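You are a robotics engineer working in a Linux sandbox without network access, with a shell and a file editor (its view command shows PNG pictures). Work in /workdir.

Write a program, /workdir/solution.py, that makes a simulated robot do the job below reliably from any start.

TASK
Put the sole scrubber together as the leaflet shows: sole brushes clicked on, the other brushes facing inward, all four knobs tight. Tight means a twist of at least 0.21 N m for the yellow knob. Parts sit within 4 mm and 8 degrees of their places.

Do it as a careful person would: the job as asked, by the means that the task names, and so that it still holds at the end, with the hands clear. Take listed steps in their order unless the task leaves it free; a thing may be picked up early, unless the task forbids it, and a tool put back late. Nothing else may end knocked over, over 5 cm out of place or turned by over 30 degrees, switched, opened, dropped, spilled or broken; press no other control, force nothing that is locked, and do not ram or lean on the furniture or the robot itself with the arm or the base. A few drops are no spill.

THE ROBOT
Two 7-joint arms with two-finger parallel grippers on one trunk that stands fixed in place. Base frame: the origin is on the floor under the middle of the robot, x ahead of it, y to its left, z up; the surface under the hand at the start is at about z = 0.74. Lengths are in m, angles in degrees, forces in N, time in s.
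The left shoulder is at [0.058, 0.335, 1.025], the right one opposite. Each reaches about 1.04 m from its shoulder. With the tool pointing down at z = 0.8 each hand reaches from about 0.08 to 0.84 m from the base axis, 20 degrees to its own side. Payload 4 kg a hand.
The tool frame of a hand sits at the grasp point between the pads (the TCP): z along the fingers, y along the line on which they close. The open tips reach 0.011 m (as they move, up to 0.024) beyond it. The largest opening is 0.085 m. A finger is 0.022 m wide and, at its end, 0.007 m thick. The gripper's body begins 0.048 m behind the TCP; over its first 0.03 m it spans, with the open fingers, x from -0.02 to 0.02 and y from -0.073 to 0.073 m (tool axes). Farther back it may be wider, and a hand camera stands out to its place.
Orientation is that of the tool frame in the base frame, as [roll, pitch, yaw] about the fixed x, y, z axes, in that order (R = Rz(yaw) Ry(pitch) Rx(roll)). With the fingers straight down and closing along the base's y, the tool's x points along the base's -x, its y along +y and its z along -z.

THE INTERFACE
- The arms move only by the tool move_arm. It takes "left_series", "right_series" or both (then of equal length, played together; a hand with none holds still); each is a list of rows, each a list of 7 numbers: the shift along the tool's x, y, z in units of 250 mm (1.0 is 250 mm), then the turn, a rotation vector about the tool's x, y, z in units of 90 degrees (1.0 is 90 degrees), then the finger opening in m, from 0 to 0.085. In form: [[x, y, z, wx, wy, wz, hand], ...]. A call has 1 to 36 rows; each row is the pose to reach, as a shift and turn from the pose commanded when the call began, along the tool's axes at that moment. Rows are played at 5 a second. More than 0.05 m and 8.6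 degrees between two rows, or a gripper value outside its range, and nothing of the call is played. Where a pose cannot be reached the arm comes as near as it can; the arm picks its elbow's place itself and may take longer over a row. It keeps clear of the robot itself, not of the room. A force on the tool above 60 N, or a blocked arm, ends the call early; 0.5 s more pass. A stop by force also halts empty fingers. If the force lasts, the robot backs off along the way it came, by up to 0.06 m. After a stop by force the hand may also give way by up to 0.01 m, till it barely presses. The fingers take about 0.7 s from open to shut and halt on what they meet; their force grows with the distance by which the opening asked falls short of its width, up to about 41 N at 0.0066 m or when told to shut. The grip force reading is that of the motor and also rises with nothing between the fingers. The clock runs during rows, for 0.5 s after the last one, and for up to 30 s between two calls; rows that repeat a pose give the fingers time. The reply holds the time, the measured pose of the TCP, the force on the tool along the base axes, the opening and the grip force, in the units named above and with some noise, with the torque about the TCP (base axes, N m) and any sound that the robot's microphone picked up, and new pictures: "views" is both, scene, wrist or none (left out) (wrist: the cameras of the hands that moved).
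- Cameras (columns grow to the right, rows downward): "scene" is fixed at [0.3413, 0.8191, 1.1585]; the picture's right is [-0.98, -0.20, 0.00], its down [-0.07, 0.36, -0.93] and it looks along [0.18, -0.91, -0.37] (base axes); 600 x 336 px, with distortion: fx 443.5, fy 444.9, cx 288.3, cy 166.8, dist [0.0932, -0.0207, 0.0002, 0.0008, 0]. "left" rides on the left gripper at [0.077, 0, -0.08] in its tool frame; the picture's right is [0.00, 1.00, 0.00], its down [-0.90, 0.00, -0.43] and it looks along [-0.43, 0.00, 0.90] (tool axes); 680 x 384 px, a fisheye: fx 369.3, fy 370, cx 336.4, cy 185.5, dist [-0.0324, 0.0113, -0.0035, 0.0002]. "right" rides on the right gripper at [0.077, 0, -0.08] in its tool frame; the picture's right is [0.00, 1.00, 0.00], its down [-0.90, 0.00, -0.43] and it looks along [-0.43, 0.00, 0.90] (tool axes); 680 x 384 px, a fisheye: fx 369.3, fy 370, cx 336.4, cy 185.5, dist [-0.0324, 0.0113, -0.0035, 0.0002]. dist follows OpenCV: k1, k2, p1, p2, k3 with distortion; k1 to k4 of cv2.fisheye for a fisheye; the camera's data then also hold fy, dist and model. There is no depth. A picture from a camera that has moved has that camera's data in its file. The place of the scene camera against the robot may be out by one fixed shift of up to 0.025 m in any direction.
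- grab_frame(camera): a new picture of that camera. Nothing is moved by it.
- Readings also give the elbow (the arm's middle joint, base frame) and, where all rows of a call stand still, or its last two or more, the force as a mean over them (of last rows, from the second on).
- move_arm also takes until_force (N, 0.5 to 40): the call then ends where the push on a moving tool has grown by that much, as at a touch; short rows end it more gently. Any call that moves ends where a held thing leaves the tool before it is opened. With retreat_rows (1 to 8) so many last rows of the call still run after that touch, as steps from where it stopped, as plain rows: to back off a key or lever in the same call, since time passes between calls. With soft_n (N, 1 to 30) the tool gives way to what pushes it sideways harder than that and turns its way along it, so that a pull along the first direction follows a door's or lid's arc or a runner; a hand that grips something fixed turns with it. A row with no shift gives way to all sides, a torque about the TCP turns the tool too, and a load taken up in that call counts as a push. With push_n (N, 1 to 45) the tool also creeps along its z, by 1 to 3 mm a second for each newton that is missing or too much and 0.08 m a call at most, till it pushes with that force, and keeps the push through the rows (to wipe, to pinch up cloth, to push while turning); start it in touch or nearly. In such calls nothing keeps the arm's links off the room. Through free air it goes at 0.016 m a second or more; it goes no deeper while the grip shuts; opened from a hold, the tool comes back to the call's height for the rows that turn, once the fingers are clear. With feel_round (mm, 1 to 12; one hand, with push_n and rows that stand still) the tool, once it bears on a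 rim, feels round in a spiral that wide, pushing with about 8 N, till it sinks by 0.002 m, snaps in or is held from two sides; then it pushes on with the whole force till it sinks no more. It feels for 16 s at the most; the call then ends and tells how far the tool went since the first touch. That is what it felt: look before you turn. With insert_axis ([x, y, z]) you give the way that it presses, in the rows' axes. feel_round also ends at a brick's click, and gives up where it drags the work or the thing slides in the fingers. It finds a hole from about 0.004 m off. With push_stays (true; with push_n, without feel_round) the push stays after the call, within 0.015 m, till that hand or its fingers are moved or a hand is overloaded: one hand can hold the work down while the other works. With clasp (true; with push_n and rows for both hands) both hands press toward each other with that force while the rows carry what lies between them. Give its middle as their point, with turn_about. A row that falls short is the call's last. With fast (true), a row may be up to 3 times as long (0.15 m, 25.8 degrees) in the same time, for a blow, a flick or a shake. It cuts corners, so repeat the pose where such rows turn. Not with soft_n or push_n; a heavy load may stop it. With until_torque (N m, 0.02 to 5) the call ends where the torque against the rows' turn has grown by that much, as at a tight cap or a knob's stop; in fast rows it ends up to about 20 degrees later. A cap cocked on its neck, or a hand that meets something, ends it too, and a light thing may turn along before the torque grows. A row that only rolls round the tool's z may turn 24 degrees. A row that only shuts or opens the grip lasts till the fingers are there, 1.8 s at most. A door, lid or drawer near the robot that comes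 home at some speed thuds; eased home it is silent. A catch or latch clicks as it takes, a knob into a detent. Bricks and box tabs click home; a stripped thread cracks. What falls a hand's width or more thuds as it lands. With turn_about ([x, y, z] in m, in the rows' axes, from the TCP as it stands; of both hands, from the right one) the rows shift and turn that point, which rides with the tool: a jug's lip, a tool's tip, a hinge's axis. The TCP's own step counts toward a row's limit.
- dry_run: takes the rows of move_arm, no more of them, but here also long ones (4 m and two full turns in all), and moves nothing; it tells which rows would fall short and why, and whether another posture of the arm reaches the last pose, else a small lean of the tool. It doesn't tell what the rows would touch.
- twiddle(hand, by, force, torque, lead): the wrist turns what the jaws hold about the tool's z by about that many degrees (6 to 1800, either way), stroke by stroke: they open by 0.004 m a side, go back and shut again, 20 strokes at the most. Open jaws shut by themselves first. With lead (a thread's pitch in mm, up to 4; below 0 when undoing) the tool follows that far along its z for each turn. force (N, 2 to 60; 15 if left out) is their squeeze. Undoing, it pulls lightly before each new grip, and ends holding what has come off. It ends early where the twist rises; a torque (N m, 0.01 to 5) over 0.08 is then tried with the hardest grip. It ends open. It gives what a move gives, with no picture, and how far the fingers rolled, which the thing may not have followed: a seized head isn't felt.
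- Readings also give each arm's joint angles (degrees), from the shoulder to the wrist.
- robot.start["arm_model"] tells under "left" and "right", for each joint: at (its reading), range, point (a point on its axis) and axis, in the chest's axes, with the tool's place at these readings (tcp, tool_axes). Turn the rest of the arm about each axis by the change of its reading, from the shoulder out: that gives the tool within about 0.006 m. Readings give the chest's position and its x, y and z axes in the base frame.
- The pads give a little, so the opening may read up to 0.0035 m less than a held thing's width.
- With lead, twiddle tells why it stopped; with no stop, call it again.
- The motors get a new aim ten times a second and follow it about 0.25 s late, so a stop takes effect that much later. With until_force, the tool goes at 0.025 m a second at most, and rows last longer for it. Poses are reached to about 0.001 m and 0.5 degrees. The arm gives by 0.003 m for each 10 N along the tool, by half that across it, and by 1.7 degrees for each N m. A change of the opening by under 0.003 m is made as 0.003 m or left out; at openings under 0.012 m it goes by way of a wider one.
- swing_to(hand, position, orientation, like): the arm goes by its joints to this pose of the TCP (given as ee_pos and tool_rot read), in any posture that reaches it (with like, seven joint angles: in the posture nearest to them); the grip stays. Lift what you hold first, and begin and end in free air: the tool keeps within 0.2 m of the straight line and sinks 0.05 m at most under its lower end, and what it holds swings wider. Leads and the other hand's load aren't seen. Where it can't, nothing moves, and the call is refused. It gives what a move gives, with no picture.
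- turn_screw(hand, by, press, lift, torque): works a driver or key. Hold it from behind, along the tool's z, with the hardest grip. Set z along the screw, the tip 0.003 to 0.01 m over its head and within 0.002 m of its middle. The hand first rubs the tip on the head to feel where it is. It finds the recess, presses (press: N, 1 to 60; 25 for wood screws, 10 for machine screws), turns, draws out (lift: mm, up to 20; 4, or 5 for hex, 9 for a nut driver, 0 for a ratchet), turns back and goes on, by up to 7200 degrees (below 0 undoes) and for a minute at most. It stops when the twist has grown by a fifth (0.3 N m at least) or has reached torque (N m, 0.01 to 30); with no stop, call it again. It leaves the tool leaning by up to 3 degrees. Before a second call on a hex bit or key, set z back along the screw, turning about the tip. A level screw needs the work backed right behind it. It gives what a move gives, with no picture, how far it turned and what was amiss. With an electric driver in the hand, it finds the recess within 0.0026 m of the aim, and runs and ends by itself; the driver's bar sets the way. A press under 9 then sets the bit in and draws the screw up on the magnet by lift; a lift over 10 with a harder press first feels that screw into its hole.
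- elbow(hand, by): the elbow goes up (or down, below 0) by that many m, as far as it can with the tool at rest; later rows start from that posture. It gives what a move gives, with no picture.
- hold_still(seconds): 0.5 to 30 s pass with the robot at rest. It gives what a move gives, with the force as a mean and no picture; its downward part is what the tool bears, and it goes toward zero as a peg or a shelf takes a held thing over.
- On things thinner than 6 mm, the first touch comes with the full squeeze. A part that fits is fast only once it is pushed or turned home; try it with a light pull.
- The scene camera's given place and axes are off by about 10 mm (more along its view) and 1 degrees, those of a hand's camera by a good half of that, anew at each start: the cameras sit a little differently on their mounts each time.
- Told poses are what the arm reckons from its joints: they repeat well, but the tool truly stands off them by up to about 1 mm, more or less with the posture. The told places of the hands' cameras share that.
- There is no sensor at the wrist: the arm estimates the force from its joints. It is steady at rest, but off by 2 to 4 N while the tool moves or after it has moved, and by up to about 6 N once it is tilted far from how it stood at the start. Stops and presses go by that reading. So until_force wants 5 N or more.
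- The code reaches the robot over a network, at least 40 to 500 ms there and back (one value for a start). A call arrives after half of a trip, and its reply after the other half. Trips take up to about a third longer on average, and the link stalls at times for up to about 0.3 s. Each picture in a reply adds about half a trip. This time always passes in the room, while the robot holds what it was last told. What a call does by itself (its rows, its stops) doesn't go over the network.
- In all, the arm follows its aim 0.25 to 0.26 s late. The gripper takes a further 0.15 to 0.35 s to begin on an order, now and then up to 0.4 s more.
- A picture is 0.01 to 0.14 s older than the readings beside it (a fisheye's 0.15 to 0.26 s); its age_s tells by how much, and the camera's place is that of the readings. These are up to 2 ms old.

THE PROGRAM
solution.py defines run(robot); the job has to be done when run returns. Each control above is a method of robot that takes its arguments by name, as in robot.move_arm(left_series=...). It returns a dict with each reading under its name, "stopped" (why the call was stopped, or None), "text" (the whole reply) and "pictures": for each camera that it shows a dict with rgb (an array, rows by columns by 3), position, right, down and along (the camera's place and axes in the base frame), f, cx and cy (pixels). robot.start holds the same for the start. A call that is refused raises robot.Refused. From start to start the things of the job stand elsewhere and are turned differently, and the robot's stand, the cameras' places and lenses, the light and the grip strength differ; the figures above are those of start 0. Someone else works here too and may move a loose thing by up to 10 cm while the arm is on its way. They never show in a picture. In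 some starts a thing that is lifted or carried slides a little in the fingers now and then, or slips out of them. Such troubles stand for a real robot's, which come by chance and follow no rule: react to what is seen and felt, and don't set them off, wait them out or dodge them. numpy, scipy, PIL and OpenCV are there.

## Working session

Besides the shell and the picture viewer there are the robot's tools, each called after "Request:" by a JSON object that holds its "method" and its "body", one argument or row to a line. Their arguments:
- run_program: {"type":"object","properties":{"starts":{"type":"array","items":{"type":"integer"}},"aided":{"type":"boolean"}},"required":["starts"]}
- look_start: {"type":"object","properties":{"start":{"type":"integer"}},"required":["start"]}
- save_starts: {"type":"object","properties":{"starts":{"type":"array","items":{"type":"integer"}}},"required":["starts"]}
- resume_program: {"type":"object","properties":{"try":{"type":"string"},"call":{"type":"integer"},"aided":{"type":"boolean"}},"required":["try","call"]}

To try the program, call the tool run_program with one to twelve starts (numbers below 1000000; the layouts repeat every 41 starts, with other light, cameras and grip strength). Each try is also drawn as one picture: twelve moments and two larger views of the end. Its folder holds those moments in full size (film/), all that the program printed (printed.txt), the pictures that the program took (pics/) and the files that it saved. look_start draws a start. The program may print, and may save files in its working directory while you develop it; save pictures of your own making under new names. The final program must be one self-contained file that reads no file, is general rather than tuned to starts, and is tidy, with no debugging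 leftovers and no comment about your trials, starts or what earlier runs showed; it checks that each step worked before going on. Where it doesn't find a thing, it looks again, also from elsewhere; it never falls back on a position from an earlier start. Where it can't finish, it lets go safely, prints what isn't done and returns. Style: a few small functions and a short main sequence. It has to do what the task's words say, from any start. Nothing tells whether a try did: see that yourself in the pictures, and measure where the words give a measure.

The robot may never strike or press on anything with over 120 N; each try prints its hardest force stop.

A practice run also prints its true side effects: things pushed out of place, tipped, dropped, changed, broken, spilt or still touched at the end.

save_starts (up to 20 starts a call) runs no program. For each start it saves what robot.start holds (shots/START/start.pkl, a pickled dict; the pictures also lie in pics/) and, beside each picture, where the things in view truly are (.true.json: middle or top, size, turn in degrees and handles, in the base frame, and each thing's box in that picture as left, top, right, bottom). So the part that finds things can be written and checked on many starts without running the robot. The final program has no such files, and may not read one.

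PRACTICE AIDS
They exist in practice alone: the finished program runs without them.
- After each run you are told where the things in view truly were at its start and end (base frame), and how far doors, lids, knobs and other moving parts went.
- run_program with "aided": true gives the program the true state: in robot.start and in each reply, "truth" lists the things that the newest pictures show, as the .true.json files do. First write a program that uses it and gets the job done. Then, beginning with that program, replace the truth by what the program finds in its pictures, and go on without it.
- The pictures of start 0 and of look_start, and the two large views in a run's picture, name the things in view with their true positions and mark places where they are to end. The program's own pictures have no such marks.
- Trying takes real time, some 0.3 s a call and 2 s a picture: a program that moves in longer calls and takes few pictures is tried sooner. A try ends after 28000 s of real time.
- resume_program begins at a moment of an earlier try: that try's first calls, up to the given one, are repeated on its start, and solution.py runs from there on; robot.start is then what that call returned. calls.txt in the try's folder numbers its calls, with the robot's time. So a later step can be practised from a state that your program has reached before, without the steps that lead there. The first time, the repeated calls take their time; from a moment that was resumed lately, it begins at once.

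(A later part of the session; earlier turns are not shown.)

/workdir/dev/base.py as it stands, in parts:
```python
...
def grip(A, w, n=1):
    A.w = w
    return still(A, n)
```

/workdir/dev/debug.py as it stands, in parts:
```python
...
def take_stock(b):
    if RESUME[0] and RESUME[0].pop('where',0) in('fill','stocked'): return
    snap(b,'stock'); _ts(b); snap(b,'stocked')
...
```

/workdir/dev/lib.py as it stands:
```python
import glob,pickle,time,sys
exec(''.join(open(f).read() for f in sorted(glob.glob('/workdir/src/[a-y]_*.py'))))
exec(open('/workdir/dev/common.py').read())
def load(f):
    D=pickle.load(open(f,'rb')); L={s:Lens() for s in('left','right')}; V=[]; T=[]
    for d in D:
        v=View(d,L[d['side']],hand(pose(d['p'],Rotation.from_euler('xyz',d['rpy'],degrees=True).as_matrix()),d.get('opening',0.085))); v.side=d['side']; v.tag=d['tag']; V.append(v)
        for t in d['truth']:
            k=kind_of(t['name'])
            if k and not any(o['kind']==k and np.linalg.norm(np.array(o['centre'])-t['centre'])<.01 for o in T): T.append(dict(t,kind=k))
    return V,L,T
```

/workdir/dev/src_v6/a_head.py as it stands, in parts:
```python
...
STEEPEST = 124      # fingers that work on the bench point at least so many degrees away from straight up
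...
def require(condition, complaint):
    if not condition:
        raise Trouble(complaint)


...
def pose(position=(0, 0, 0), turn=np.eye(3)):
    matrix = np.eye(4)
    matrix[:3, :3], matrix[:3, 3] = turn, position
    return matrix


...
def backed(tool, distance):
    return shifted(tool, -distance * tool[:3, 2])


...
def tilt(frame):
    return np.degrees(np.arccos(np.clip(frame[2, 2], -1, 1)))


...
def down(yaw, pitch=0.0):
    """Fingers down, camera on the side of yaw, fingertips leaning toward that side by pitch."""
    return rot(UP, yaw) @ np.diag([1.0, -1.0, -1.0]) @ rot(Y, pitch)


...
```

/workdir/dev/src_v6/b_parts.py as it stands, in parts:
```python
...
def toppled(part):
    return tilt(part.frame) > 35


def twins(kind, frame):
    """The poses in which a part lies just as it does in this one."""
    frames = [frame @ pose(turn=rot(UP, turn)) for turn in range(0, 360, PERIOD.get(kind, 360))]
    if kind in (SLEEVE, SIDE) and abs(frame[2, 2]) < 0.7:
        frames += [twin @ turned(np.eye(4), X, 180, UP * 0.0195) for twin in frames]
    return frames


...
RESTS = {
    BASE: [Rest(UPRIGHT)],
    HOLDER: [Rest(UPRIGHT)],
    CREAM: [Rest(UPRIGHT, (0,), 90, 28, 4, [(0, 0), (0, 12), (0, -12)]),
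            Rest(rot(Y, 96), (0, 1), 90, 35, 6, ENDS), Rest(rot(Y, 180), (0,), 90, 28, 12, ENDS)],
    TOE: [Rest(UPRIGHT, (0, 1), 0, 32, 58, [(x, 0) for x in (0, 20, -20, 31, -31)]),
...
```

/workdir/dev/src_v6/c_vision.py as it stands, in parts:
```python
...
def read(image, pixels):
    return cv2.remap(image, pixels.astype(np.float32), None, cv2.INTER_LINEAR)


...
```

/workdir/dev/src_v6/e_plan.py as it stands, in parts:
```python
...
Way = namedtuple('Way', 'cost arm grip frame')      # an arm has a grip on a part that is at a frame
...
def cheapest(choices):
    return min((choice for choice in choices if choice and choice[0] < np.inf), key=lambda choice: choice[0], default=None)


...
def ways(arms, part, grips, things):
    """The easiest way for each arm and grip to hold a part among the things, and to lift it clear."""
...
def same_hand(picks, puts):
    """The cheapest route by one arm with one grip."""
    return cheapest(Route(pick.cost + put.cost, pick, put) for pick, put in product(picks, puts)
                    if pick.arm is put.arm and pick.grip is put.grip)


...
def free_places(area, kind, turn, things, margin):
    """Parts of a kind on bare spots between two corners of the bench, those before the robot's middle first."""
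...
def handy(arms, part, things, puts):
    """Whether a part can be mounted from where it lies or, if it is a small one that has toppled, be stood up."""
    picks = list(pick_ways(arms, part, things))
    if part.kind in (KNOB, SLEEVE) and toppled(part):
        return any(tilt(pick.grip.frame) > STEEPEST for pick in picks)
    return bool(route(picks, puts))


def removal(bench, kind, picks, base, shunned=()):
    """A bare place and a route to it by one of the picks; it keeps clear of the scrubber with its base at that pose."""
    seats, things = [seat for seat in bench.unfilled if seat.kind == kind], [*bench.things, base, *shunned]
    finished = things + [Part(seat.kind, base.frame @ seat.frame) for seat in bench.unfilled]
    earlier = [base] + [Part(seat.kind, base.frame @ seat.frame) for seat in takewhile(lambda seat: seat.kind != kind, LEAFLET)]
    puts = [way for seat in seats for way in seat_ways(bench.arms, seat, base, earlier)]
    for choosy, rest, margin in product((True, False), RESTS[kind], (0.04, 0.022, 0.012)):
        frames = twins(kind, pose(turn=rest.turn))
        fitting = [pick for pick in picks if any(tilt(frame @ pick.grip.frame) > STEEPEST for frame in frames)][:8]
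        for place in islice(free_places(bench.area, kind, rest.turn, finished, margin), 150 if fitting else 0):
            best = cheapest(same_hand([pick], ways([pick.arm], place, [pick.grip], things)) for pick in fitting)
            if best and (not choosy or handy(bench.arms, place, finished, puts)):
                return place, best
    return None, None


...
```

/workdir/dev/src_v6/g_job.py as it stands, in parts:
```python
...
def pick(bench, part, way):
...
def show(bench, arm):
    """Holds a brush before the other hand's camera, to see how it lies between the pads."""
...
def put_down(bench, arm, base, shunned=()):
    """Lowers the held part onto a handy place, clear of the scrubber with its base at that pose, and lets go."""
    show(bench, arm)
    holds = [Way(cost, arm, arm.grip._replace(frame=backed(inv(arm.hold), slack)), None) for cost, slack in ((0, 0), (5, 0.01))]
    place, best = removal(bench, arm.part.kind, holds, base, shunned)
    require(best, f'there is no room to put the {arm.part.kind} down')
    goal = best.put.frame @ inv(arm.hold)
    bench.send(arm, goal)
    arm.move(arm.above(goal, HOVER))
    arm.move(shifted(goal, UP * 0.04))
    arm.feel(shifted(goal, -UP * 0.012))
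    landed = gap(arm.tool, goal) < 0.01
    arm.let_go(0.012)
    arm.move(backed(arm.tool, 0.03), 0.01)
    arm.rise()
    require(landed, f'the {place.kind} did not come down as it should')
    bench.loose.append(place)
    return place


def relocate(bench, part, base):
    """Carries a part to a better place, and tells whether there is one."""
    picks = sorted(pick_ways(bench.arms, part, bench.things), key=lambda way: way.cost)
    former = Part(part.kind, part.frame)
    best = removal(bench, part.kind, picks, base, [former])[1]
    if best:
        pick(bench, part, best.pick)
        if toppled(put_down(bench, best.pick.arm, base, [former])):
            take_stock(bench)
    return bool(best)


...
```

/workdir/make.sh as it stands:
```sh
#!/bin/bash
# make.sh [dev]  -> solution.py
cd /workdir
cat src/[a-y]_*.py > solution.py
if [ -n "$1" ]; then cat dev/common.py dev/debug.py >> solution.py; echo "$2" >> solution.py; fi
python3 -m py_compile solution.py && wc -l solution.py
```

```bash
cd /workdir && cat src/c_vision.py
```

```text
# ---------------------------------------------------------------- seeing

class Lens:
    """What is learnt about a hand camera: how it sits on its mount, and its colour cast."""

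    def __init__(self):
        self.offset, self.white = np.zeros(6), None


class View:
    """One picture of a hand camera, as maps of how much each pixel shows each colour."""

    def __init__(self, picture, lens, gripper):
        self.picture, self.lens = picture, lens
        self.told = np.array([picture['right'], picture['down'], picture['along']], float).T
        self.free = np.ones(picture['rgb'].shape[:2], np.float32)
        for solid in gripper.solids[:7]:
            shadow = self.pixels(carry(gripper.frame, solid.skin))
            cv2.fillConvexPoly(self.free, cv2.convexHull(shadow.astype(np.int32)), 0)
        self.free = cv2.erode(self.free, np.ones((5, 5) if lens.offset.any() else (25, 25)))
        self.colours = self.sort_colours()

    @property
    def centre(self):
        return self.picture['position'] + self.told @ self.lens.offset[:3]

    @property
    def axes(self):
        return self.told @ cv2.Rodrigues(self.lens.offset[3:])[0]

    def pixels(self, points):
        local, picture = (points - self.centre) @ self.axes, self.picture
        radius = np.hypot(local[..., 0], local[..., 1]) + 1e-9
        angle = np.minimum(np.arctan2(radius, local[..., 2]), 1.5)
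        scale = angle * np.polyval([*picture['dist'][::-1], 1], angle * angle) / radius
        return local[..., :2] * scale[..., None] * (picture['f'], picture['fy']) + (picture['cx'], picture['cy'])

    def table_colour(self, logs):
        pixels = self.pixels(plane((0.42, -0.3), (0.8, 0.24), 0.005, TABLE))
        seen = read(logs, pixels)[read(self.free, pixels) == 1]
        return np.median(seen[seen.min(1) >= np.percentile(seen.min(1), 60)], 0)

    def sort_colours(self):
        logs = np.log(cv2.GaussianBlur(self.picture['rgb'].astype(np.float32) + 10, (0, 0), 0.7))
        if self.lens.white is None:
            self.lens.white = self.table_colour(logs)
        logs -= self.lens.white
        light, red, blue = logs.mean(2), logs[..., 0] - logs[..., 1], logs[..., 2] - logs[..., 1]
        tint = np.hypot(red, blue)
        pale, hole = ramp(tint, 0.22, 0.12) * ramp(light, -0.5, -0.2), dark_spots(np.exp(light))
        rim = 1 - cv2.dilate(hole, np.ones((3, 3)))
        ground = cv2.morphologyEx(blur(light, 1), cv2.MORPH_OPEN, cv2.getStructuringElement(cv2.MORPH_ELLIPSE, (45, 45)))
        return {
            'green': ramp(-red, 0.06, 0.24) * ramp(-blue, -0.02, 0.06),
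            'yellow': ramp(-blue, 0.1, 0.65) * ramp(cv2.erode(blue, np.ones((5, 5))), -0.5, -0.6),
            'wood': ramp(-blue, 0.08, 0.26) * ramp(red, 0.02, 0.12) * ramp(red, 0.5, 0.38) * ramp(blue, -0.68, -0.55),
            'red': ramp(red + blue, 0.08, 0.35) * ramp(red, 0.08, 0.25),
            'blue': ramp(blue, 0.14, 0.34) * ramp(light, -0.3, -0.6),
            'black': ramp(np.exp(light), 0.6, 0.3) * ramp(tint, 0.22, 0.12),
            'cream': ramp(blur(red - blue, 1), 0.04, 0.12) * ramp(tint, 0.32, 0.24) * ramp(light, 0.15, 0.0),
            'bore': hole * ramp(blur(pale * rim, 2) / (blur(rim, 2) + 1e-6), 0.3, 0.6),
            'shine': ramp(light - ground, 0.08, 0.28) * ramp(light, -0.15, 0.05) * ramp(tint, 0.16, 0.1),
            'rough': ramp(blur(np.abs(light - blur(light, 1.5)), 1.5), 0.015, 0.045),
            'hole': hole,
            'pale': pale,
        }


def read(image, pixels):
    return cv2.remap(image, pixels.astype(np.float32), None, cv2.INTER_LINEAR)


def blur(image, sigma):
    return cv2.GaussianBlur(image, (0, 0), sigma)


def plane(low, high, cell, height):
    """A level grid of points; rows run along x, columns along y."""
    axes = [np.arange(low[i], high[i], cell) for i in (0, 1)]
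    return np.stack(np.meshgrid(*axes, height, indexing='ij'), -1)[:, :, 0]


def dark_spots(grey):
    """How much each pixel belongs to a small round patch that is darker than what surrounds it."""
    spots = np.zeros_like(grey)
    for size in (17, 45):
        dark = ramp(grey / cv2.morphologyEx(grey, cv2.MORPH_CLOSE, np.ones((size, size))), 0.85, 0.5)
        _, labels, boxes, _ = cv2.connectedComponentsWithStats((dark > 0.5).astype(np.uint8))
        longest = boxes[:, 2:4].max(1)
        compact = (longest < size) & (boxes[:, 4] > 0.3 * longest ** 2)
        spots = np.maximum(spots, dark * cv2.dilate(compact[labels].astype(np.uint8), np.ones((5, 5))))
    return spots


def hidden(eye, points, part, solid, others):
    """Which points of a solid other solids hide from the eye, or merge with by having its colour."""
    blocks = [(other, block) for other in {part, *others} for block in other.solids
              if not block.facing and not (other is part and (block is solid or not block.colour))]
    if not blocks:
        return np.zeros(len(points), bool)
    axes = np.array([other.frame[:3, :3] for other, _ in blocks])
    middles = np.array([carry(other.frame, block.middle) for other, block in blocks])
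    halves = np.array([block.half * (1 if len(block.corners) == 8 else (0.85, 0.85, 1)) for _, block in blocks]) - 3e-4
    start, rays = (eye - middles)[:, None] @ axes, (points - eye) @ axes + 1e-9
    near, far = (-halves[:, None] - start) / rays, (halves[:, None] - start) / rays
    enter, leave = np.minimum(near, far).max(2), np.maximum(near, far).min(2)
    alike = np.array([[block.colour == solid.colour] for _, block in blocks])
    return ((enter < leave) & (leave > 0) & ((enter < 0.995) | alike)).any(0)


def outline(view, part, solid, others):
    """Points of the solid's outline that the view shows, with their pixels and outward directions."""
    corners = carry(part.frame, solid.corners)
    local = (corners - view.centre) @ view.axes
    if local[:, 2].min() < 0.01 or (solid.facing and unit(view.centre - corners[0]) @ part.frame[:3, 2] * solid.facing < 0.3):
        return [], [], []
    hull = corners[cv2.convexHull((local[:, :2] / local[:, 2:]).astype(np.float32), returnPoints=False).ravel()]
    sides = np.roll(hull, -1, 0) - hull
    counts = np.ceil(norm(sides, axis=1) / 0.004 + 1e-6).astype(int)
    along = np.repeat(sides, counts, 0)
    points = np.repeat(hull, counts, 0) + along * np.concatenate([(np.arange(n) + 0.5) / n for n in counts])[:, None]
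    pixels = view.pixels(points)
    outward = (view.pixels(points + along * 0.01) - pixels)[:, ::-1] * (1, -1)
    outward /= norm(outward, axis=1)[:, None] + 1e-9
    shown = read(view.free, pixels[:, None] + outward[:, None] * [[-3], [3]]).min(1) == 1
    if shown.any():
        shown[shown] = ~hidden(view.centre, points[shown], part, solid, others)
    return points[shown], pixels[shown], outward[shown]


def edge_misses(view, part, others, reach):
    """Outline points, their outward directions, and how many pixels farther out the colour really ends."""
    found = [(np.zeros((0, 3)), np.zeros((0, 2)), np.zeros(0))]
    steps = np.arange(-reach - 2, reach + 2.25, 0.5)
    places = steps[4:-4] + 0.25
    for solid in part.solids:
        points, pixels, outward = outline(view, part, solid, others) if solid.colour else ([], [], [])
        if len(points):
            soft = 2.5 if solid.colour == 'shine' else 1
            total = np.cumsum(read(view.colours[solid.colour], pixels[:, None] + outward[:, None] * steps[:, None] * soft), 1)
            drop = (2 * total[:, 4:-4] - total[:, :-8] - total[:, 8:]) / 4
            best = np.argmax(drop - 0.2 * np.abs(places) / reach, 1)
            near = np.maximum(drop, 0) ** 4 * (np.abs(places - places[best, None]) < 1.6) + 1e-12
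            misses = (near * places).sum(1) / near.sum(1) + 0.5
            found.append((points, outward / soft, np.where(drop.max(1) > 0.35, misses, np.nan)))
    return [np.concatenate(column) for column in zip(*found)]


def fit(parts, views, others=(), reaches=(10, 7, 4, 3), lens=None, freedom=ON_TABLE):
    """Moves the parts, and the lens if one is given, till their outlines lie on the edges in the views."""
    ends = 6 + freedom.shape[1] * np.arange(len(parts) + 1)
    stiffness = np.diag([1e5] * 3 + [100] * 3)
    for reach in reaches:
        normal, pull = np.zeros((ends[-1], ends[-1])), np.zeros(ends[-1])
        normal[:6, :6] = stiffness / 10
        for part, first, last in zip(parts, ends, ends[1:]):
            normal[first:last, first:last] = freedom.T @ stiffness @ freedom
            middle, part.hits, part.shown = part.middle, 0, 0
            for view in views:
                points, outward, misses = edge_misses(view, part, others, reach)
                part.hits += np.sum(np.abs(misses) < max(2, 0.4 / norm(view.centre - middle)))
                part.shown += len(misses)
                points, outward, misses = (column[np.isfinite(misses)] for column in (points, outward, misses))
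                nudged = view.pixels(points + np.eye(3)[:, None] * 1e-4) - view.pixels(points)
                slope = (nudged * outward).sum(2).T / 1e-4
                rows = np.zeros((len(points), ends[-1]))
                rows[:, first:last] = np.c_[slope, np.cross(points - middle, slope)] @ freedom
                if lens:
                    rows[:, :6] = -np.c_[slope @ view.told, np.cross(points - view.centre, slope) @ view.axes]
                telling = norm(slope @ freedom[:3], axis=1) > 0.35 * norm(slope, axis=1)
                weighted = rows.T * telling / (1 + (misses / (reach / 3)) ** 2)
                normal += weighted @ rows
                pull += weighted @ misses
        step = np.linalg.solve(normal, pull)
        for part, first, last in zip(parts, ends, ends[1:]):
            twist = freedom @ step[first:last]
            part.frame = shifted(turned(part.frame, twist[3:], np.degrees(norm(twist[3:])), part.middle), twist[:3])
        if lens:
            lens.offset = lens.offset + step[:6]


def correct(part, views, others, reaches, freedom=ON_TABLE):
    """Fits a part to the views, but keeps its old pose and says so if the newest view speaks against the fit."""
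    before = part.frame
    fit([part], views, others, reaches, freedom=freedom)
    fit([part], views[-1:], others, (3,), freedom=NO_WAY)
    if part.match < 0.45 or part.shown < 8:
        part.frame = before
    return part.match >= 0.45 or part.shown < 8


def top_map(views, colour, grid):
    """How much of a colour the views show at the points of a grid; views from above count most."""
    total = weights = 0
    for view in views:
        pixels, rays = view.pixels(grid), view.centre - grid
        weight = (read(view.free, pixels) == 1) * (rays[..., 2] / norm(rays, axis=2)) ** 4
        total, weights = total + weight * read(view.colours[colour], pixels), weights + weight
    return (total / (weights + 1e-6)).astype(np.float32)


def paint(image, points, corner, cell):
    """Marks the convex area that the points span on a map seen from above."""
    cells = np.round((points[:, :2] - corner)[:, ::-1] / cell * 16).astype(np.int32)
    return cv2.fillConvexPoly(image, cv2.convexHull(cells), 1, shift=4)


def stencil(part, colour, cell):
    """Weights for a top map: plus on the part's solids of that colour, minus on a band round them."""
    size = int(np.abs(part.corners[:, :2]).max() / cell) + 6
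    inside = np.zeros((2 * size + 1, 2 * size + 1), np.uint8)
    for solid in part.solids:
        if solid.colour == colour:
            paint(inside, carry(part.frame, solid.corners), -size * cell, cell)
    band = cv2.dilate(inside, np.ones((9, 9))) - cv2.dilate(inside, np.ones((3, 3)))
    return (inside / inside.sum() - band / band.sum()).astype(np.float32)


def islands(top, longest):
    """A top map without the patches that are longer than so many cells."""
    _, labels, boxes, _ = cv2.connectedComponentsWithStats((top > 0.55).astype(np.uint8))
    return top * cv2.dilate((boxes[:, 2:4].max(1) < longest)[labels].astype(np.uint8), np.ones((3, 3)))


Patch = namedtuple('Patch', 'floor low high')      # a level place to search: its height and two corners
WHOLE_BENCH = Patch(TABLE, np.array([0.32, -0.54]), np.array([0.92, 0.54]))


def sightings(kind, rest, views, patch):
    """Rough poses of parts of a kind that rest like that on a patch, the likeliest first."""
    cell = {BASE: 0.005, SLEEVE: 0.0015}.get(kind, 0.0025)
    model = resting(kind, rest.turn, floor=patch.floor)
    telling = [model.solids[number] for number in rest.telling]
    grid = plane(patch.low, patch.high, cell, carry(model.frame, telling[-1].middle)[2])
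    maps = {solid.colour: top_map(views, solid.colour, grid) for solid in telling}
    if 'shine' in maps:
        maps['shine'] = islands(maps['shine'], 0.052 / cell)
    period = PERIOD.get(kind, 360) if abs(rest.turn[2, 2]) > 0.99 else 180 if kind == SLEEVE else 360
    yaws = np.arange(0, period, 30 if period == 30 else 10)
    scores = np.array([np.min([cv2.filter2D(top, -1, stencil(resting(kind, rot(UP, yaw) @ rest.turn), colour, cell),
                                            borderType=cv2.BORDER_CONSTANT) for colour, top in maps.items()], 0)
                       for yaw in yaws])
    while scores.max() > (0.45 if 'shine' in maps else 0.15):
        turn, row, column = np.unravel_index(scores.argmax(), scores.shape)
        yield resting(kind, rot(UP, yaws[turn]) @ rest.turn, grid[row, column], patch.floor)
        alike = np.abs((yaws - yaws[turn] + 180) % 360 - 180) < (55 if period == 360 else 361)
        room = int(0.02 / cell)
        scores[alike, max(row - room, 0):row + room + 1, max(column - room, 0):column + room + 1] = 0


def bristle_colour(brush, views):
    """How far the views have their colour where a brush's bristles should show; that tells its head from its foot."""
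    bristles, seen = brush.solids[1], [np.zeros(20)]
    points = carry(brush.frame, bristles.skin)
    for view in views:
        pixels = view.pixels(points)[None]
        shown = (read(view.free, pixels)[0] == 1) & ~hidden(view.centre, points, brush, bristles, [])
        seen.append(read(view.colours[bristles.colour], pixels)[0, shown])
    return np.concatenate(seen).mean()


def grain(sole, views):
    """From -1 to 1, how far the views are rough on a sole brush's bristles and smooth on its plate."""
    scores = []
    for solid, sign in zip(sole.solids, (-1, 1)):
        spine = carry(sole.frame, solid.middle + Y * np.linspace(-0.06, 0.06, 25)[:, None])
        if spine[12, 2] > sole.middle[2] - 0.004:
            scores.append(sign * (2 * top_map(views, 'rough', spine[None] + UP * 0.008).mean() - 1))
    return np.mean(scores)


def propped(part):
    """Whether a part leans or lies on something, instead of resting on a floor."""
    nearest = max(rest.turn[2] @ part.frame[2, :3] for rest in RESTS[part.kind])
    return nearest < np.cos(np.radians(7)) or np.abs(part.corners[:, 2].min() - FLOORS).min() > 0.005


def merit(part, views):
    """How well a fitted part explains the views."""
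    score = (part.hits - 70 * propped(part)) / (part.shown + 10)
    if part.solids is FALLEN_SLEEVE:
        return score - 0.12
    if part.kind in (TOE, SIDE):
        return score * (1 + bristle_colour(part, views))
    if part.kind in (CREAM, BLACK):
        return score + 0.3 * (grain(part, views) if toppled(part) else min(grain(part, views), 0) + 0.5)
    return score


def likeliest(tried, views, known):
    """The best of some fitted parts; if none fits well, they are also tried leaning or lying on something."""
    ranked = sorted(tried, key=lambda part: -merit(part, views))
    loosened = [Part(part.kind, part.frame) for part in ranked[:10] if ranked[0].match < 0.8]
    for part in loosened:
        fit([part], views, known, (20, 14, 10, 7, 4, 3, 3), freedom=ANY_WAY)
    loosened = [part for part in loosened if propped(part) and part.corners[:, 2].min() > TABLE - 0.005]
    return max(ranked[:1] + loosened, key=lambda part: merit(part, views), default=None)


def find(kind, count, views, known, rests, patches):
    """Up to so many parts of a kind, in any of these rests and patches, that the views show besides the known ones."""
    def new(part):
        alike = [other for other in known + found if MODELS[other.kind][0].colour == MODELS[kind][0].colour]
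        return all(other.distance(part.middle) > 0.004 for other in alike)

    tried, found = [], []
    for rest, patch in product(rests if count else [], patches):
        fresh = filter(new, islice(sightings(kind, rest, views, patch), 80))
        tried += islice(fresh, count + 4 if kind != TOE and abs(rest.turn[2, 2]) > 0.99 else 4 * count + 4)
    while len(found) < count:
        for part in tried:
            if not found or norm(part.middle - found[-1].middle) < 0.1:
                fit([part], views, known + found)
        best = likeliest(list(filter(new, tried)), views, known + found)
        if not best or not new(best) or merit(best, views) < 0.5:
            break
        found.append(best)
        tried = list(filter(new, tried))
    return found


def calibrate(lens, views, rough):
    """Learns how a lens sits from its views of the base, and returns the base; each quarter turn is tried."""
    trials = []
    for turn in (0, 90, 180, 270):
        base, lens.offset = Part(BASE, rough.frame @ pose(turn=rot(UP, turn))), np.zeros(6)
        fit([base], views, reaches=(24, 14))
        fit([base], views, reaches=(20, 14, 10, 7, 4, 3), lens=lens)
        trials.append((base, lens.offset))
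    base, lens.offset = max(trials, key=lambda trial: trial[0].match)
    return base
```

```bash
cd /workdir && ls runs | tail -30; cat dev/sim.py; cat dev/res.sh; cat dev/debug.py; cat /tmp/extra.py
```

```text
046_start85
046_start92
046_start97
047_start30
047_start31
047_start32
047_start33
047_start34
048_start35
048_start36
048_start37
048_start38
048_start39
048_start40
049_start36
050_start36
051_start105
051_start113
051_start118
051_start120
051_start133
051_start88
052_start123
052_start130
052_start137
052_start144
052_start151
052_start158
053_start137
054_start137
# kinematic check of the planner on true poses.  sim.py [-t kind/rest] starts...
exec(open('/workdir/dev/lib.py').read())
sys.path.insert(0,'dev'); from truth import things as TT
import traceback
class Fake:
    class Refused(Exception): pass
    start={s+k:v for s in('left','right') for k,v in(('_tool_rot',[180,0,0]),('_ee_pos',[.5,0,1]),('_grip_width',.085))}|{'text':''}
O=[]; B=[None]; FREE=[True]
def setpose(a,t):
    a.tool=t; a.parked=False
    if a.part: a.part.frame=t@a.hold
    if norm(a.wrist(t))>a.STRETCH+.004: O.append('[far %.0f]'%((norm(a.wrist(t))-a.STRETCH)*1000))
def follow(a,poses,**k):
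    for t in poses:
        setpose(a,t)
        if B[0].base is not None and t[2,3]<.95 and not k:
            pts=points_near(t[:3,3],B[0].things)
            if hand(t,max(a.opening,a.grip.width if a.part else 0)).distance(pts)<-.002 and 'HIT' not in O[-1:]: O.append('HIT')
    if not a.part: a.width=a.opening
    return ''
def swing(a,t):
    if a.part:
        L=a.line(t,.025); J=np.array([a.joints(p)[3:] for p in L]); i=np.argmin([a.leeway(p) for p in L])
        O.append('SWING:%s %s>%s>%s'%(sh(a.part.kind),*[J[k].round().astype(int).tolist() for k in(0,i,-1)]) if os.environ.get('WHY') else 'SWING:'+sh(a.part.kind))
    setpose(a,t)
Arm.follow=follow; Arm.swing=swing; Arm.look=lambda a:None
def grasp(a,part,grip): a.opening=grip.width-.012; a.width=grip.width; a.part,a.grip,a.hold=part,grip,grip.squaring@inv(a.tool)@part.frame
Arm.grasp=grasp
take_stock=correct=lambda *a:True
def click_on(arm,goal): setpose(arm,goal); return True
slide_on=click_on
def tighten(arm): arm.let_go()
def finish_step(bench,seat,arm):
    arm.let_go(); bench.filled.append(seat); bench.begun=None; arm.rise()
def put_down(bench,arm,base,shunned=()):
    held=Way(0,arm,arm.grip._replace(frame=inv(arm.hold)),None); place,best=removal(bench,arm.part.kind,[held],base,shunned); w=best.put
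    O.append('move:%s(t%.0f,p%.0f)'%(sh(place.kind),tilt(place.frame),180-tilt(w.frame@w.grip.frame)))
    goal=w.frame@inv(arm.hold); bench.send(arm,goal); arm.move(arm.above(goal,HOVER)); arm.feel(goal); arm.let_go(.012); arm.move(backed(arm.tool,.03)); arm.rise(); bench.loose.append(place); return place
show=check_in_hand=lambda *a:None
def wrap(name,f):
    g=globals()[name]
    def h(*a): O.append(f(*a)); return g(*a)
    globals()[name]=h
sh=lambda k:k.split()[0]
wrap('drag_base',lambda b,s:'DRAG%.0f'%(norm(s)*100)); wrap('hand_over',lambda b,g,p:'pass:'+sh(g.part.kind))
def slide(bench,part,d,arm,first):
    O.append('SLIDE:%s(%.0f,p%.0f)'%(sh(part.kind),norm(d)*1000,180-tilt(first))); part.frame=shifted(part.frame,d)
def scenario(s,top):
    P=[true_part(dict(t,kind=kind_of(t['name']))) for t in TT(s) if kind_of(t['name'])]
    b=B[0]=Bench(Fake); b.base=[p for p in P if p.kind==BASE][0]; b.holders=[p for p in P if p.kind==HOLDER]; b.loose=[p for p in P if p.kind not in(BASE,HOLDER)]
    M=np.array([t.middle[:2] for t in b.things]); b.area=np.maximum(M.min(0), (0, -0.36)), np.minimum(M.max(0) + (0.03, 0.02), (0.73, 0.36)); rng=np.random.default_rng(s)
    try:
        bring_base_near(b)
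        if top:
            k=[k for k in RESTS if top.split('/')[0] in k][0]; rest=RESTS[k][int(top.split('/')[1])]
            while b.unfilled[0].kind!=k: fill_next_seat(b)
            O.clear(); C=[p for p in b.loose if p.kind==k]; p=C[rng.integers(len(C))]; b.loose.remove(p)
            for i in range(3000):
                q=resting(k,rot(UP,heading(p.frame)+(rng.normal()*25 if k not in(KNOB,SLEEVE) else rng.uniform(0,360))+180*rng.integers(2))@rest.turn,p.middle+rng.normal(size=3)*.03)
                if 0.0<q.distance(points_near(q.middle,b.things))<TIGHT and q.corners[:,0].min()>b.area[0][0]-.04: break
            b.loose.append(q); O.append(str(q.middle[:2].round(2)))
        while b.unfilled and not (top and not any(x.kind==k for x in b.unfilled)): fill_next_seat(b)
    except Trouble as t: O.append('TROUBLE %s'%t)
    except Exception: O.append(traceback.format_exc()[-160:].replace("\n"," "))
import os; TIGHT=float(os.environ.get('TIGHT',1))
args=sys.argv[1:]; tops=[a for a in args if '/' in a] or [None]; S=[int(a) for a in args if '/' not in a] or range(30)
for top in tops:
  for s in S:
    O.clear(); t0=time.time(); scenario(s,top); print(top or '',s,*O,'%.0fs'%(time.time()-t0),flush=True)
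#!/bin/bash
# res.sh RUN CALL [extra] : dev build that takes up the bench state saved at that call
cd /workdir
S=$(python3 -c "
import pickle,glob
s=pickle.load(open(glob.glob('runs/$1*')[0]+'/states.pkl','rb'))[$2]; s['n']=$2; print('RESUME[0]='+repr(s).replace('np.float64','float').replace('np.True_','True'))")
./make.sh dev "$S; $3"

# ---- dev only
import pickle, time, traceback
LOG=[None]; TRUTH=[[]]; NOW=[0]; STOP=[None]; QUICK=[False]; PICS=[]; B=[None]
T0=time.time()
def log(*a):
    if a[0] in('STOCK','END','take_stock','fill_next_seat'): a=(a[0],'real %.0f cpu %.0f'%(time.time()-T0,time.process_time()),*a[1:])
    if LOG[0] is None: LOG[0]=open('log.txt','w')
    print('%6.0f'%NOW[0],*a,file=LOG[0],flush=True)
class Spy:
    def __init__(s,r): s.r=r; s.start=r.start; s.Refused=r.Refused; s.n=0
    def __getattr__(s,name):
        def f(**k):
            s.n+=1
            try: r=getattr(s.r,name)(**k)
            except s.Refused as e: log('REFUSED',name,str(e)[:80]); raise
            if r.get('truth'): TRUTH[0]=r['truth']
            NOW[0]=r.get('time_s',NOW[0])
            if name!='grab_frame':
                side=k.get('hand') or ('left' if 'left_series' in k else 'right')
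                extra=[l[:160] for l in r['text'].split('\n') if not l.startswith(('stop','time_s','left_','right_','chest','left joints','right joints'))]
                opts={a:b for a,b in k.items() if a in('until_force','push_n','feel_round','by')}
                log('   #%d'%s.n,name[:5],side[0],opts or '',np.round(r[side+'_ee_pos'],4).tolist(),[round(a) for a in r[side+'_tool_rot']],'w',r[side+'_grip_width'],'F',[round(a) for a in r[side+'_contact_force']],'J',[round(a) for a in r[side+'_joint angles']][2::2],(r['stopped'] or '')[:110],extra or '')
            else:
                PICS.append(dict(r['pictures'][k['camera']],side=k['camera'],truth=r.get('truth'),n=s.n))
                log('   #%d look %s pic%d'%(s.n,k['camera'][0],len(PICS)-1))
            return r
        return f
def wrap(name,after=None):
    g=globals()[name]
    def f(*a,**k):
        log(name,*[getattr(x,'kind',None) or getattr(x,'side','') for x in a if hasattr(x,'kind') or hasattr(x,'side')])
        r=g(*a,**k)
        if after: after(*a)
        if STOP[0] and STOP[0](name,B[0]): raise KeyboardInterrupt
        return r
    globals()[name]=f
def alltruth():
    T=[]
    for p in PICS[::-1][:8]:
        for t in p['truth'] or []:
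            if kind_of(t['name']) and not any(o['name']==t['name'] and np.linalg.norm(np.array(o['centre'])-t['centre'])<.012 for o in T): T.append(t)
    return T
wrap('take_stock',lambda b:log('STOCK',*['\n        %s %s %s'%(p.kind,p.middle.round(3),err(p,alltruth())) for p in [b.base]+b.holders+b.loose],*['\n        ODD %s %s yaw %s tilt %s'%(t['name'],t['centre'],t['yaw'],t['tilt']) for t in alltruth() if t['tilt']>8]))
_cih=check_in_hand
def check_in_hand(b,arm,v):
    h=arm.hold; n=err(arm.part,TRUTH[0]); _cih(b,arm,v)
    log('INHAND before',n,'TAKEN' if arm.hold is not h else '')
for n in 'slide show pick straddle hand_over put_down relocate drag_base click_on slide_on mount fill_next_seat free_hands finish_step'.split(): wrap(n)
_tighten=tighten
def tighten(arm,h):
    if not QUICK[0]: n=_tighten(arm,h); log('TIGHT',n); return n
    arm.part=None; arm.heard=''; arm.call('twiddle',hand=arm.side,by=60,force=15,torque=.45,lead=1.25); arm.opening=arm.width; require('thud' not in arm.heard,'a knob came off its post'); return 6
_correct=correct
def correct(part,*a,**k):
    before=part.frame.copy(); r=_correct(part,*a,**k)
    log('CHECK',part.kind,'moved %.1f'%(gap(before,part.frame)*1000),err(part,TRUTH[0]),'' if r else 'AGAINST'); return r
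_fit=fit
def fit(parts,views,others=(),reaches=(10,7,4,3),lens=None,freedom=ON_TABLE):
    f=parts and parts[0].corners; _fit(parts,views,others,reaches,lens,freedom)
    if reaches==(20,14,9,5,3): log('SEATED',parts[0].kind,'miss %.1f'%(1000*norm(parts[0].corners-f,axis=1)[4:8].max()),err(parts[0],TRUTH[0]))
_slide_on=slide_on
def slide_on(arm,goal):
    r=_slide_on(arm,goal); log('SLID',arm.part.kind,r,((arm.tool-goal)[:3,3]*1000).round(1),'turn %.1f'%turn_between(arm.tool,goal)); return r
def first(kind):
    L=[s for s in LEAFLET if s.kind==kind]; LEAFLET[:]=L+[s for s in LEAFLET if s.kind!=kind]
_on_post=on_post
def on_post(arm):
    r=_on_post(arm); log('ON_POST' if r else 'OFF_POST'); return r
_look=Arm.look
def look(s):
    v=_look(s); PICS[-1].update(tool=s.tool,width=s.width,offset=s.lens.offset.copy(),white=s.lens.white,things=[(p.kind,p.frame.copy()) for p in B[0].things] if B[0].base else []); return v
Arm.look=look
_init=Bench.__init__
def init(s,r): _init(s,r); B[0]=s
Bench.__init__=init
_T=Trouble.__init__
def tinit(s,m):
    _T(s,m); log('TROUBLE',m)
Trouble.__init__=tinit
SKIP=[False]
_choose=choose
def choose(b):
    while SKIP[0] and len(b.unfilled)>1 and not any(p.kind==b.unfilled[0].kind for p in b.loose):
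        log('SKIP',b.unfilled[0].kind); b.filled.append(b.unfilled[0])
    r=_choose(b)
    if r: log('CHOSE',r[1].kind,r[1].middle.round(3),*['%s p%.0f'%(w.arm.side,180-tilt(w.frame@w.grip.frame)) for w in r[0][1:]],'cost %.1f'%r[0].cost)
    return r
STATES={}; RESUME=[None]; DROP=[]; RNG=np.random.default_rng(1); SPY=[None]
def snap(b,where):
    idx=lambda s:[i for i,o in enumerate(LEAFLET) if o is s][0]
    if b.base is None or any(a.part for a in b.arms): return
    STATES[SPY[0].n]=dict(where=where,filled=[idx(s) for s in b.filled],begun=b.begun and idx(b.begun),base=b.base.frame.tolist(),holders=[p.frame.tolist() for p in b.holders],
        loose=[(p.kind,p.frame.tolist()) for p in b.loose],area=b.area and [a.tolist() for a in b.area],arms=[(a.lens.offset.tolist(),np.array(a.lens.white).tolist(),a.opening,a.parked) for a in b.arms])
    log('STATE',SPY[0].n,where)
_fns=fill_next_seat
def fill_next_seat(b): snap(b,'fill'); return _fns(b)
_ts=take_stock
def take_stock(b):
    if RESUME[0] and RESUME[0].pop('where',0) in('fill','stocked'): return
    snap(b,'stock'); _ts(b); snap(b,'stocked')
_init2=Bench.__init__
def init2(b,r):
    _init2(b,r); S=RESUME[0]; SPY[0]=r
    RNG.bit_generator.state=np.random.default_rng(int(r.start['left_ee_pos'][0]*1e4)+int(r.start['right_ee_pos'][1]*-1e4)).bit_generator.state
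    if S:
        r.n=S['n']; b.filled=[LEAFLET[i] for i in S['filled']]; b.begun=None if S['begun'] is None else LEAFLET[S['begun']]; b.base=Part(BASE,np.array(S['base']))
        b.holders=[Part(HOLDER,np.array(f)) for f in S['holders']]; b.loose=[Part(k,np.array(f)) for k,f in S['loose']]; b.area=S['area'] and tuple(map(np.array,S['area']))
        for a,(o,w,op,pk) in zip(b.arms,S['arms']): a.lens.offset,a.lens.white,a.opening,a.parked=np.array(o),np.float32(w),op,pk
Bench.__init__=init2
_mount=mount
def mount(b,seat,way):
    if seat.kind in DROP:
        DROP.remove(seat.kind); arm=way.arm
        toward=unit((arm.tool[:3,3]-way.frame[:3,3])*(1,1,0)); d=RNG.uniform(0,.07)*(RNG.random()<.7)
        g=shifted(way.frame@inv(arm.hold),toward*d+RNG.normal(size=3)*(.006,.006,0)); b.send(arm,g)
        if RNG.random()<.4: arm.move(arm.above(g,HOVER))
        arm.part=None; arm.fingers(arm.width+.02); raise Trouble('TESTDROP %s %.0f mm off'%(seat.kind,d*1000))
    return _mount(b,seat,way)
_run=run
def run(robot):
    np.set_printoptions(precision=4,suppress=True,linewidth=200)
    try: _run(Spy(robot))
    except KeyboardInterrupt: print('dev stop')
    except Exception: log(traceback.format_exc()); print(traceback.format_exc()[-400:])
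    finally:
        for p in PICS: p['rgb']=cv2.imencode('.png',p['rgb'])[1] if False else None
        if B[0] and B[0].base: log('END',*['\n        FIN %s %s'%(p.kind,err(p,alltruth())) for p in []])
        pickle.dump(PICS,open('pics.pkl','wb')); pickle.dump(STATES,open('states.pkl','wb'))
RESUME[0]=dict(where='stock',n=556,filled=[0,1,2,3,4,5,6,7,9],begun=None,base=pose((0.64,-0.13,TABLE),rot(UP,-89)).tolist(),holders=[pose((0.579,0.056,TABLE),rot(UP,65)).tolist()],loose=[],area=[[0.488,-0.36],[0.73,0.21]],arms=[([0]*6,[1,1,1],0.085,False)]*2)
QUICK[0]=True; ATTEMPTS=3
_i3=Bench.__init__
def i3(b,r):
    _i3(b,r)
    for a in b.arms: a.lens=Lens()
    b.keep=b.area; b.area=None
Bench.__init__=i3
_ts2=take_stock
def take_stock(b):
    _ts2(b); b.area=b.keep
STOP[0]=lambda name,b: name=='mount'
```

```bash
cd /workdir && cat runs/052_start137/printed.txt | head -40; sed -n 150,260p runs/052_start137/calls.txt | cut -c1-220
```

```text
the toe brush has slid too far between the pads
there is no room to put the toe brush down
there is no room to put the toe brush down
there is no room to put the toe brush down
there is no room to put the toe brush down
there is no room to put the toe brush down
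there is no room to put the toe brush down
there is no room to put the toe brush down
there is no room to put the toe brush down
there is no room to put the toe brush down
there is no room to put the toe brush down
there is no room to put the toe brush down
there is no room to put the toe brush down
there is no room to put the toe brush down
there is no room to put the toe brush down
there is no room to put the toe brush down
there is no room to put the toe brush down
there is no room to put the toe brush down
there is no room to put the toe brush down
Not done: toe brush, sleeve, sleeve, sleeve, sleeve, side brush, side brush, knob, knob, knob, knob
150 323.4 s move_arm
151 328.0 s move_arm
152 329.3 s move_arm
153 330.5 s move_arm
154 332.6 s move_arm
155 337.2 s move_arm
156 340.3 s swing_to
157 340.5 s grab_frame
158 343.8 s swing_to
159 346.3 s move_arm
160 349.3 s swing_to
161 351.6 s move_arm
162 351.7 s grab_frame
163 353.4 s move_arm
164 353.5 s grab_frame
165 354.8 s move_arm
166 357.7 s move_arm
167 358.9 s move_arm
168 360.4 s move_arm
169 363.3 s move_arm
170 365.3 s move_arm
171 369.1 s swing_to
172 370.8 s move_arm
173 374.0 s swing_to
174 374.1 s grab_frame
175 377.5 s swing_to
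176 381.6 s move_arm
177 383.0 s move_arm
178 383.2 s grab_frame
179 384.9 s move_arm
180 386.3 s move_arm
181 386.5 s grab_frame
182 387.8 s move_arm
183 391.8 s move_arm
184 409.1 s move_arm
185 410.4 s move_arm
186 411.6 s move_arm
187 413.3 s move_arm
188 417.1 s move_arm
189 420.3 s swing_to
190 420.4 s grab_frame
191 423.9 s swing_to
192 427.9 s move_arm
193 429.4 s move_arm
194 429.5 s grab_frame
195 431.2 s move_arm
196 432.6 s move_arm
197 432.8 s grab_frame
198 434.1 s move_arm
199 438.4 s move_arm
200 439.6 s move_arm
201 456.9 s move_arm
202 458.2 s move_arm
203 459.4 s move_arm
204 461.1 s move_arm
205 465.2 s move_arm
206 468.3 s swing_to
207 468.4 s grab_frame
208 471.9 s swing_to
209 472.9 s move_arm
210 476.1 s swing_to
211 476.2 s grab_frame
212 479.6 s swing_to
213 480.7 s move_arm
214 483.9 s swing_to
215 484.0 s grab_frame
216 487.4 s swing_to
217 488.5 s move_arm
218 491.6 s swing_to
219 491.8 s grab_frame
220 495.2 s swing_to
221 496.3 s move_arm
222 499.4 s swing_to
223 499.6 s grab_frame
224 503.0 s swing_to
225 504.1 s move_arm
226 507.2 s swing_to
227 507.4 s grab_frame
228 510.8 s swing_to
229 511.9 s move_arm
230 515.0 s swing_to
231 515.2 s grab_frame
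232 518.6 s swing_to
233 519.7 s move_arm
234 522.9 s swing_to
235 523.0 s grab_frame
236 526.4 s swing_to
237 527.5 s move_arm
238 530.6 s swing_to
239 530.8 s grab_frame
240 534.2 s swing_to
241 535.3 s move_arm
242 538.4 s swing_to
243 538.6 s grab_frame
244 542.0 s swing_to
245 543.1 s move_arm
246 546.2 s swing_to
247 546.3 s grab_frame
248 549.8 s swing_to
249 551.1 s move_arm
250 554.2 s swing_to
251 554.4 s grab_frame
252 557.8 s swing_to
253 558.9 s move_arm
254 562.0 s swing_to
255 562.1 s grab_frame
256 565.6 s swing_to
257 566.7 s move_arm
258 569.8 s swing_to
259 569.9 s grab_frame
260 573.4 s swing_to
```

```bash
cd /workdir && cat dev/t24.py; cat dev/lib.py; cat dev/common.py; ls runs/053_start137 runs/054_start137; cat dev/cl.sh
```

```text
exec(open('/workdir/dev/lib.py').read())
import re
rows=[]
for d in sorted(glob.glob('/workdir/runs/04[456]*'))+glob.glob('/workdir/runs/054*'):
    P=pickle.load(open(d+'/pics.pkl','rb')); L=open(d+'/log.txt').read().split('\n')
    for i,l in enumerate(L):
        if 'slide_on' in l or 'click_on' in l:
            back=L[max(0,i-14):i]; pics=[int(m.group(1)) for x in back for m in [re.search(r'pic(\d+)',x)] if m]
            chk=[x for x in back if 'CHECK base' in x]
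            if len(pics)<2 or len(chk)<2: continue
            kind=[x for x in L[:i] if re.match(r'\s*\d+ mount ',x)][-1].split()[2]
            o,n=P[pics[-2]],P[pics[-1]]
            if not any('base' in t['name'] for t in o['truth']): continue
            e=lambda p:error(Part(BASE,p['things'][0][1]),o['truth'])[0][:2]
            fin=np.array([float(x) for x in re.search(r'moved \S+ ([-\d.]+),([-\d.]+)',chk[-1]).groups()])
            rows.append((kind,180-tilt(n['tool']),e(o),e(n),fin,d[-3:]))
for kinds in (('toe',),('side',),('cream','black'),('sleeve','knob')):
  for lo,hi in((0,5),(5,25),(25,35),(35,70)):
    R=[r for r in rows if r[0] in kinds and lo<=r[1]<hi]
    if R:
        f=lambda k:'%.1f/%.1f'%(np.sqrt(np.mean([norm(k(r))**2 for r in R])),max(norm(k(r)) for r in R))
        print(kinds,lo,hi,len(R),'prior',f(lambda r:r[2]),'overview',f(lambda r:r[3]),'final',f(lambda r:r[4]),'blend',f(lambda r:(r[2]+r[4])/2))
for r in rows:
    if r[0]=='toe' and r[1]>35: print(r[5],round(r[1]),r[2].round(1),r[3].round(1),r[4])
import glob,pickle,time,sys
exec(''.join(open(f).read() for f in sorted(glob.glob('/workdir/src/[a-y]_*.py'))))
exec(open('/workdir/dev/common.py').read())
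def load(f):
    D=pickle.load(open(f,'rb')); L={s:Lens() for s in('left','right')}; V=[]; T=[]
    for d in D:
        v=View(d,L[d['side']],hand(pose(d['p'],Rotation.from_euler('xyz',d['rpy'],degrees=True).as_matrix()),d.get('opening',0.085))); v.side=d['side']; v.tag=d['tag']; V.append(v)
        for t in d['truth']:
            k=kind_of(t['name'])
            if k and not any(o['kind']==k and np.linalg.norm(np.array(o['centre'])-t['centre'])<.01 for o in T): T.append(dict(t,kind=k))
    return V,L,T
np.set_printoptions(precision=4,suppress=True,linewidth=200)
def kind_of(name):
    for k in MODELS:
        if k in name and 'leaflet' not in name: return k
LOCAL={BASE:(0,0,.052),CREAM:(0,0,.018),BLACK:(0,0,.018),TOE:(0,-.010,.0425),SLEEVE:(0,0,.0195),SIDE:(0,0,.02),KNOB:(0,0,.01),HOLDER:(0,0,.013)}
def true_part(t):
    R=rot(UP,t['yaw']+30*(t['kind']==KNOB))@rot(X,t['tilt'] if t['kind']==TOE else 0)
    return Part(t['kind'],pose(np.array(t['centre'])-R@LOCAL[t['kind']],R))
def error(p,T):
    c=carry(p.frame,LOCAL[p.kind]); S=[t for t in T if kind_of(t['name'])==p.kind]
    if not S: return np.full(3,np.nan),np.nan,np.nan
    t=min(S,key=lambda t:np.linalg.norm(t['centre']-c)); per=PERIOD.get(p.kind,360)
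    dy=(heading(p.frame)-t['yaw']-30*(p.kind==KNOB)+per/2)%per-per/2
    return (c-t['centre'])*1000, (0 if p.kind==SLEEVE else dy), tilt(p.frame)-t['tilt']
def err(p,T):
    e,y,t=error(p,T); return '%.1f,%.1f,%.1f y%.0f t%.0f m%.2f/%d'%(*e,y,t,p.match,p.shown)
def overlay(v,parts,z=3,reach=4):
    im=cv2.resize(v.picture['rgb'][...,::-1],None,fx=z,fy=z,interpolation=cv2.INTER_CUBIC)
    m=cv2.resize(v.free,None,fx=z,fy=z)<.5; im[m]=im[m]//2+40
    for p in parts:
        P,N,M=edge_misses(v,p,parts,reach); U=v.pixels(P)
        for u,n,m in zip(U,N,M):
            cv2.circle(im,tuple(np.round((u+.5)*z-.5).astype(int)),1,(0,255,0) if abs(m)<2 else (0,0,255),-1)
    return im
runs/053_start137:
calls.txt
film
film.png
log.txt
pics
pics.pkl
printed.txt
solution.py
states.pkl

runs/054_start137:
calls.txt
film
film.png
log.txt
pics
pics.pkl
printed.txt
solution.py
states.pkl
#!/bin/bash
awk -v a=$2 -v b=$3 '$1+0>=a&&$1+0<=b&&$1~/^[0-9]+$/' runs/$1/log.txt | sed 's/stopped in row \([0-9]*\) ([a-z]* hand): the force on the tool changed.*/TOUCH \1/; s/  */ /g; s/move_ //; s/.until_force.: /f/' | cut -c1-${4:-200}
```

```bash
cd /workdir && python3 - <<'E'
import re
def sub(f,a,b):
    s=open(f).read(); assert s.count(a)==1,(f,a,s.count(a)); open(f,'w').write(s.replace(a,b))
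sub('src/e_plan.py','''def removal(bench, kind, picks, base, shunned=()):
    """A bare place and a route to it by one of the picks; it keeps clear of the scrubber with its base at that pose."""
''','''def removal(bench, kind, picks, base, shunned=(), turns=()):
    """A bare place, clear of the scrubber with its base at that pose, and a route to it by one of the picks.

    The part is to lie in one of its rests, unless other turns are given."""
''')
sub('src/e_plan.py','''    for choosy, rest, margin in product((True, False), RESTS[kind], (0.04, 0.022, 0.012)):
        frames = twins(kind, pose(turn=rest.turn))
        fitting = [pick for pick in picks if any(tilt(frame @ pick.grip.frame) > STEEPEST for frame in frames)][:8]
        for place in islice(free_places(bench.area, kind, rest.turn, finished, margin), 150 if fitting else 0):
            best = cheapest(same_hand([pick], ways([pick.arm], place, [pick.grip], things)) for pick in fitting)
            if best and (not choosy or handy(bench.arms, place, finished, puts)):
                return place, best
    return None, None
''','''    for choosy, turn, margin in product((not turns, False), turns or [rest.turn for rest in RESTS[kind]], (0.04, 0.022, 0.012)):
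        frames = twins(kind, pose(turn=turn))
        fitting = [pick for pick in picks if any(tilt(frame @ pick.grip.frame) > STEEPEST for frame in frames)][:8]
        for place in islice(free_places(bench.area, kind, turn, finished, margin), 150 if fitting else 0):
            best = cheapest(same_hand([pick], ways([pick.arm], place, [pick.grip], things)) for pick in fitting)
            if best and (not choosy or handy(bench.arms, place, finished, puts)):
                return place, best
''')
sub('src/g_job.py','''    """Lowers the held part onto a handy place, clear of the scrubber with its base at that pose, and lets go."""
    show(bench, arm)
    holds = [Way(cost, arm, arm.grip._replace(frame=backed(inv(arm.hold), slack)), None) for cost, slack in ((0, 0), (5, 0.01))]
    place, best = removal(bench, arm.part.kind, holds, base, shunned)
    require(best, f'there is no room to put the {arm.part.kind} down')
    goal = best.put.frame @ inv(arm.hold)
''','''    """Lowers the held part onto a handy place and lets go; one that has pivoted too far for that is set down leaning."""
    show(bench, arm)
    holds = [Way(cost, arm, arm.grip._replace(frame=backed(inv(arm.hold), slack)), None) for cost, slack in ((0, 0), (5, 0.01))]
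    leaning = sorted((down(0, pitch) @ arm.hold[:3, :3] for pitch in range(-45, 46, 15)), key=lambda turn: -turn[2, 2])
    found = removal(bench, arm.part.kind, holds, base, shunned) or removal(bench, arm.part.kind, holds, base, turns=leaning)
    require(found, f'there is no room to put the {arm.part.kind} down')
    place, goal = found[0], found[1].put.frame @ inv(arm.hold)
''')
sub('src/g_job.py','''    best = removal(bench, part.kind, picks, base, [former])[1]
    if best:
        pick(bench, part, best.pick)
        if toppled(put_down(bench, best.pick.arm, base, [former])):
            take_stock(bench)
    return bool(best)
''','''    _, best = removal(bench, part.kind, picks, base, [former]) or (None, None)
    if best:
        pick(bench, part, best.pick)
        if tilt(put_down(bench, best.pick.arm, base, [former]).frame) > 1:
            take_stock(bench)
    return bool(best)
''')
E
python3 dev/t24.py
```

```text
('toe',) 0 5 1 prior 0.5/0.5 overview 0.8/0.8 final 0.9/0.9 blend 0.3/0.3
('toe',) 5 25 10 prior 1.5/2.1 overview 1.4/2.1 final 1.4/2.2 blend 1.3/1.7
('toe',) 25 35 9 prior 1.7/2.3 overview 1.4/2.4 final 1.6/2.6 blend 1.4/2.3
('toe',) 35 70 8 prior 1.5/2.3 overview 2.8/4.0 final 2.8/4.4 blend 1.7/2.3
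('side',) 0 5 31 prior 1.4/2.9 overview 1.4/2.3 final 1.5/2.5 blend 1.2/2.0
('side',) 5 25 14 prior 1.8/3.7 overview 2.0/3.7 final 2.0/3.7 blend 1.7/3.4
('cream', 'black') 0 5 44 prior 1.3/2.9 overview 1.4/2.5 final 1.4/2.5 blend 1.2/2.3
('cream', 'black') 5 25 25 prior 1.1/2.5 overview 1.3/2.9 final 1.3/2.9 blend 1.0/2.2
('sleeve', 'knob') 0 5 163 prior 1.6/4.0 overview 1.6/3.7 final 1.5/3.6 blend 1.3/3.3
('sleeve', 'knob') 5 25 11 prior 1.4/2.0 overview 1.1/2.0 final 1.1/1.9 blend 1.1/1.6
('sleeve', 'knob') 25 35 1 prior 0.3/0.3 overview 2.2/2.2 final 2.1/2.1 blend 1.2/1.2
t50 47 [-0.3  0.6] [0.6 1.5] [-0.1  1.6]
t50 38 [-0.1  1.6] [0.  0.8] [-0.2  1. ]
t55 42 [-0.2  0.6] [2.1 1.9] [0.5 1.5]
t64 42 [0.4 0.4] [3.8 1.4] [3.8 1.4]
t68 43 [ 1.7 -1.6] [-0.7 -2.9] [-1.4 -3. ]
t70 42 [-1.1 -1. ] [2.7 1.5] [2.7 1.5]
t85 47 [-2.   0.2] [-0.2  0.2] [-1.3  0.3]
137 42 [ 1.8 -0.7] [-2.5 -2.9] [-3.1 -3.1]
```

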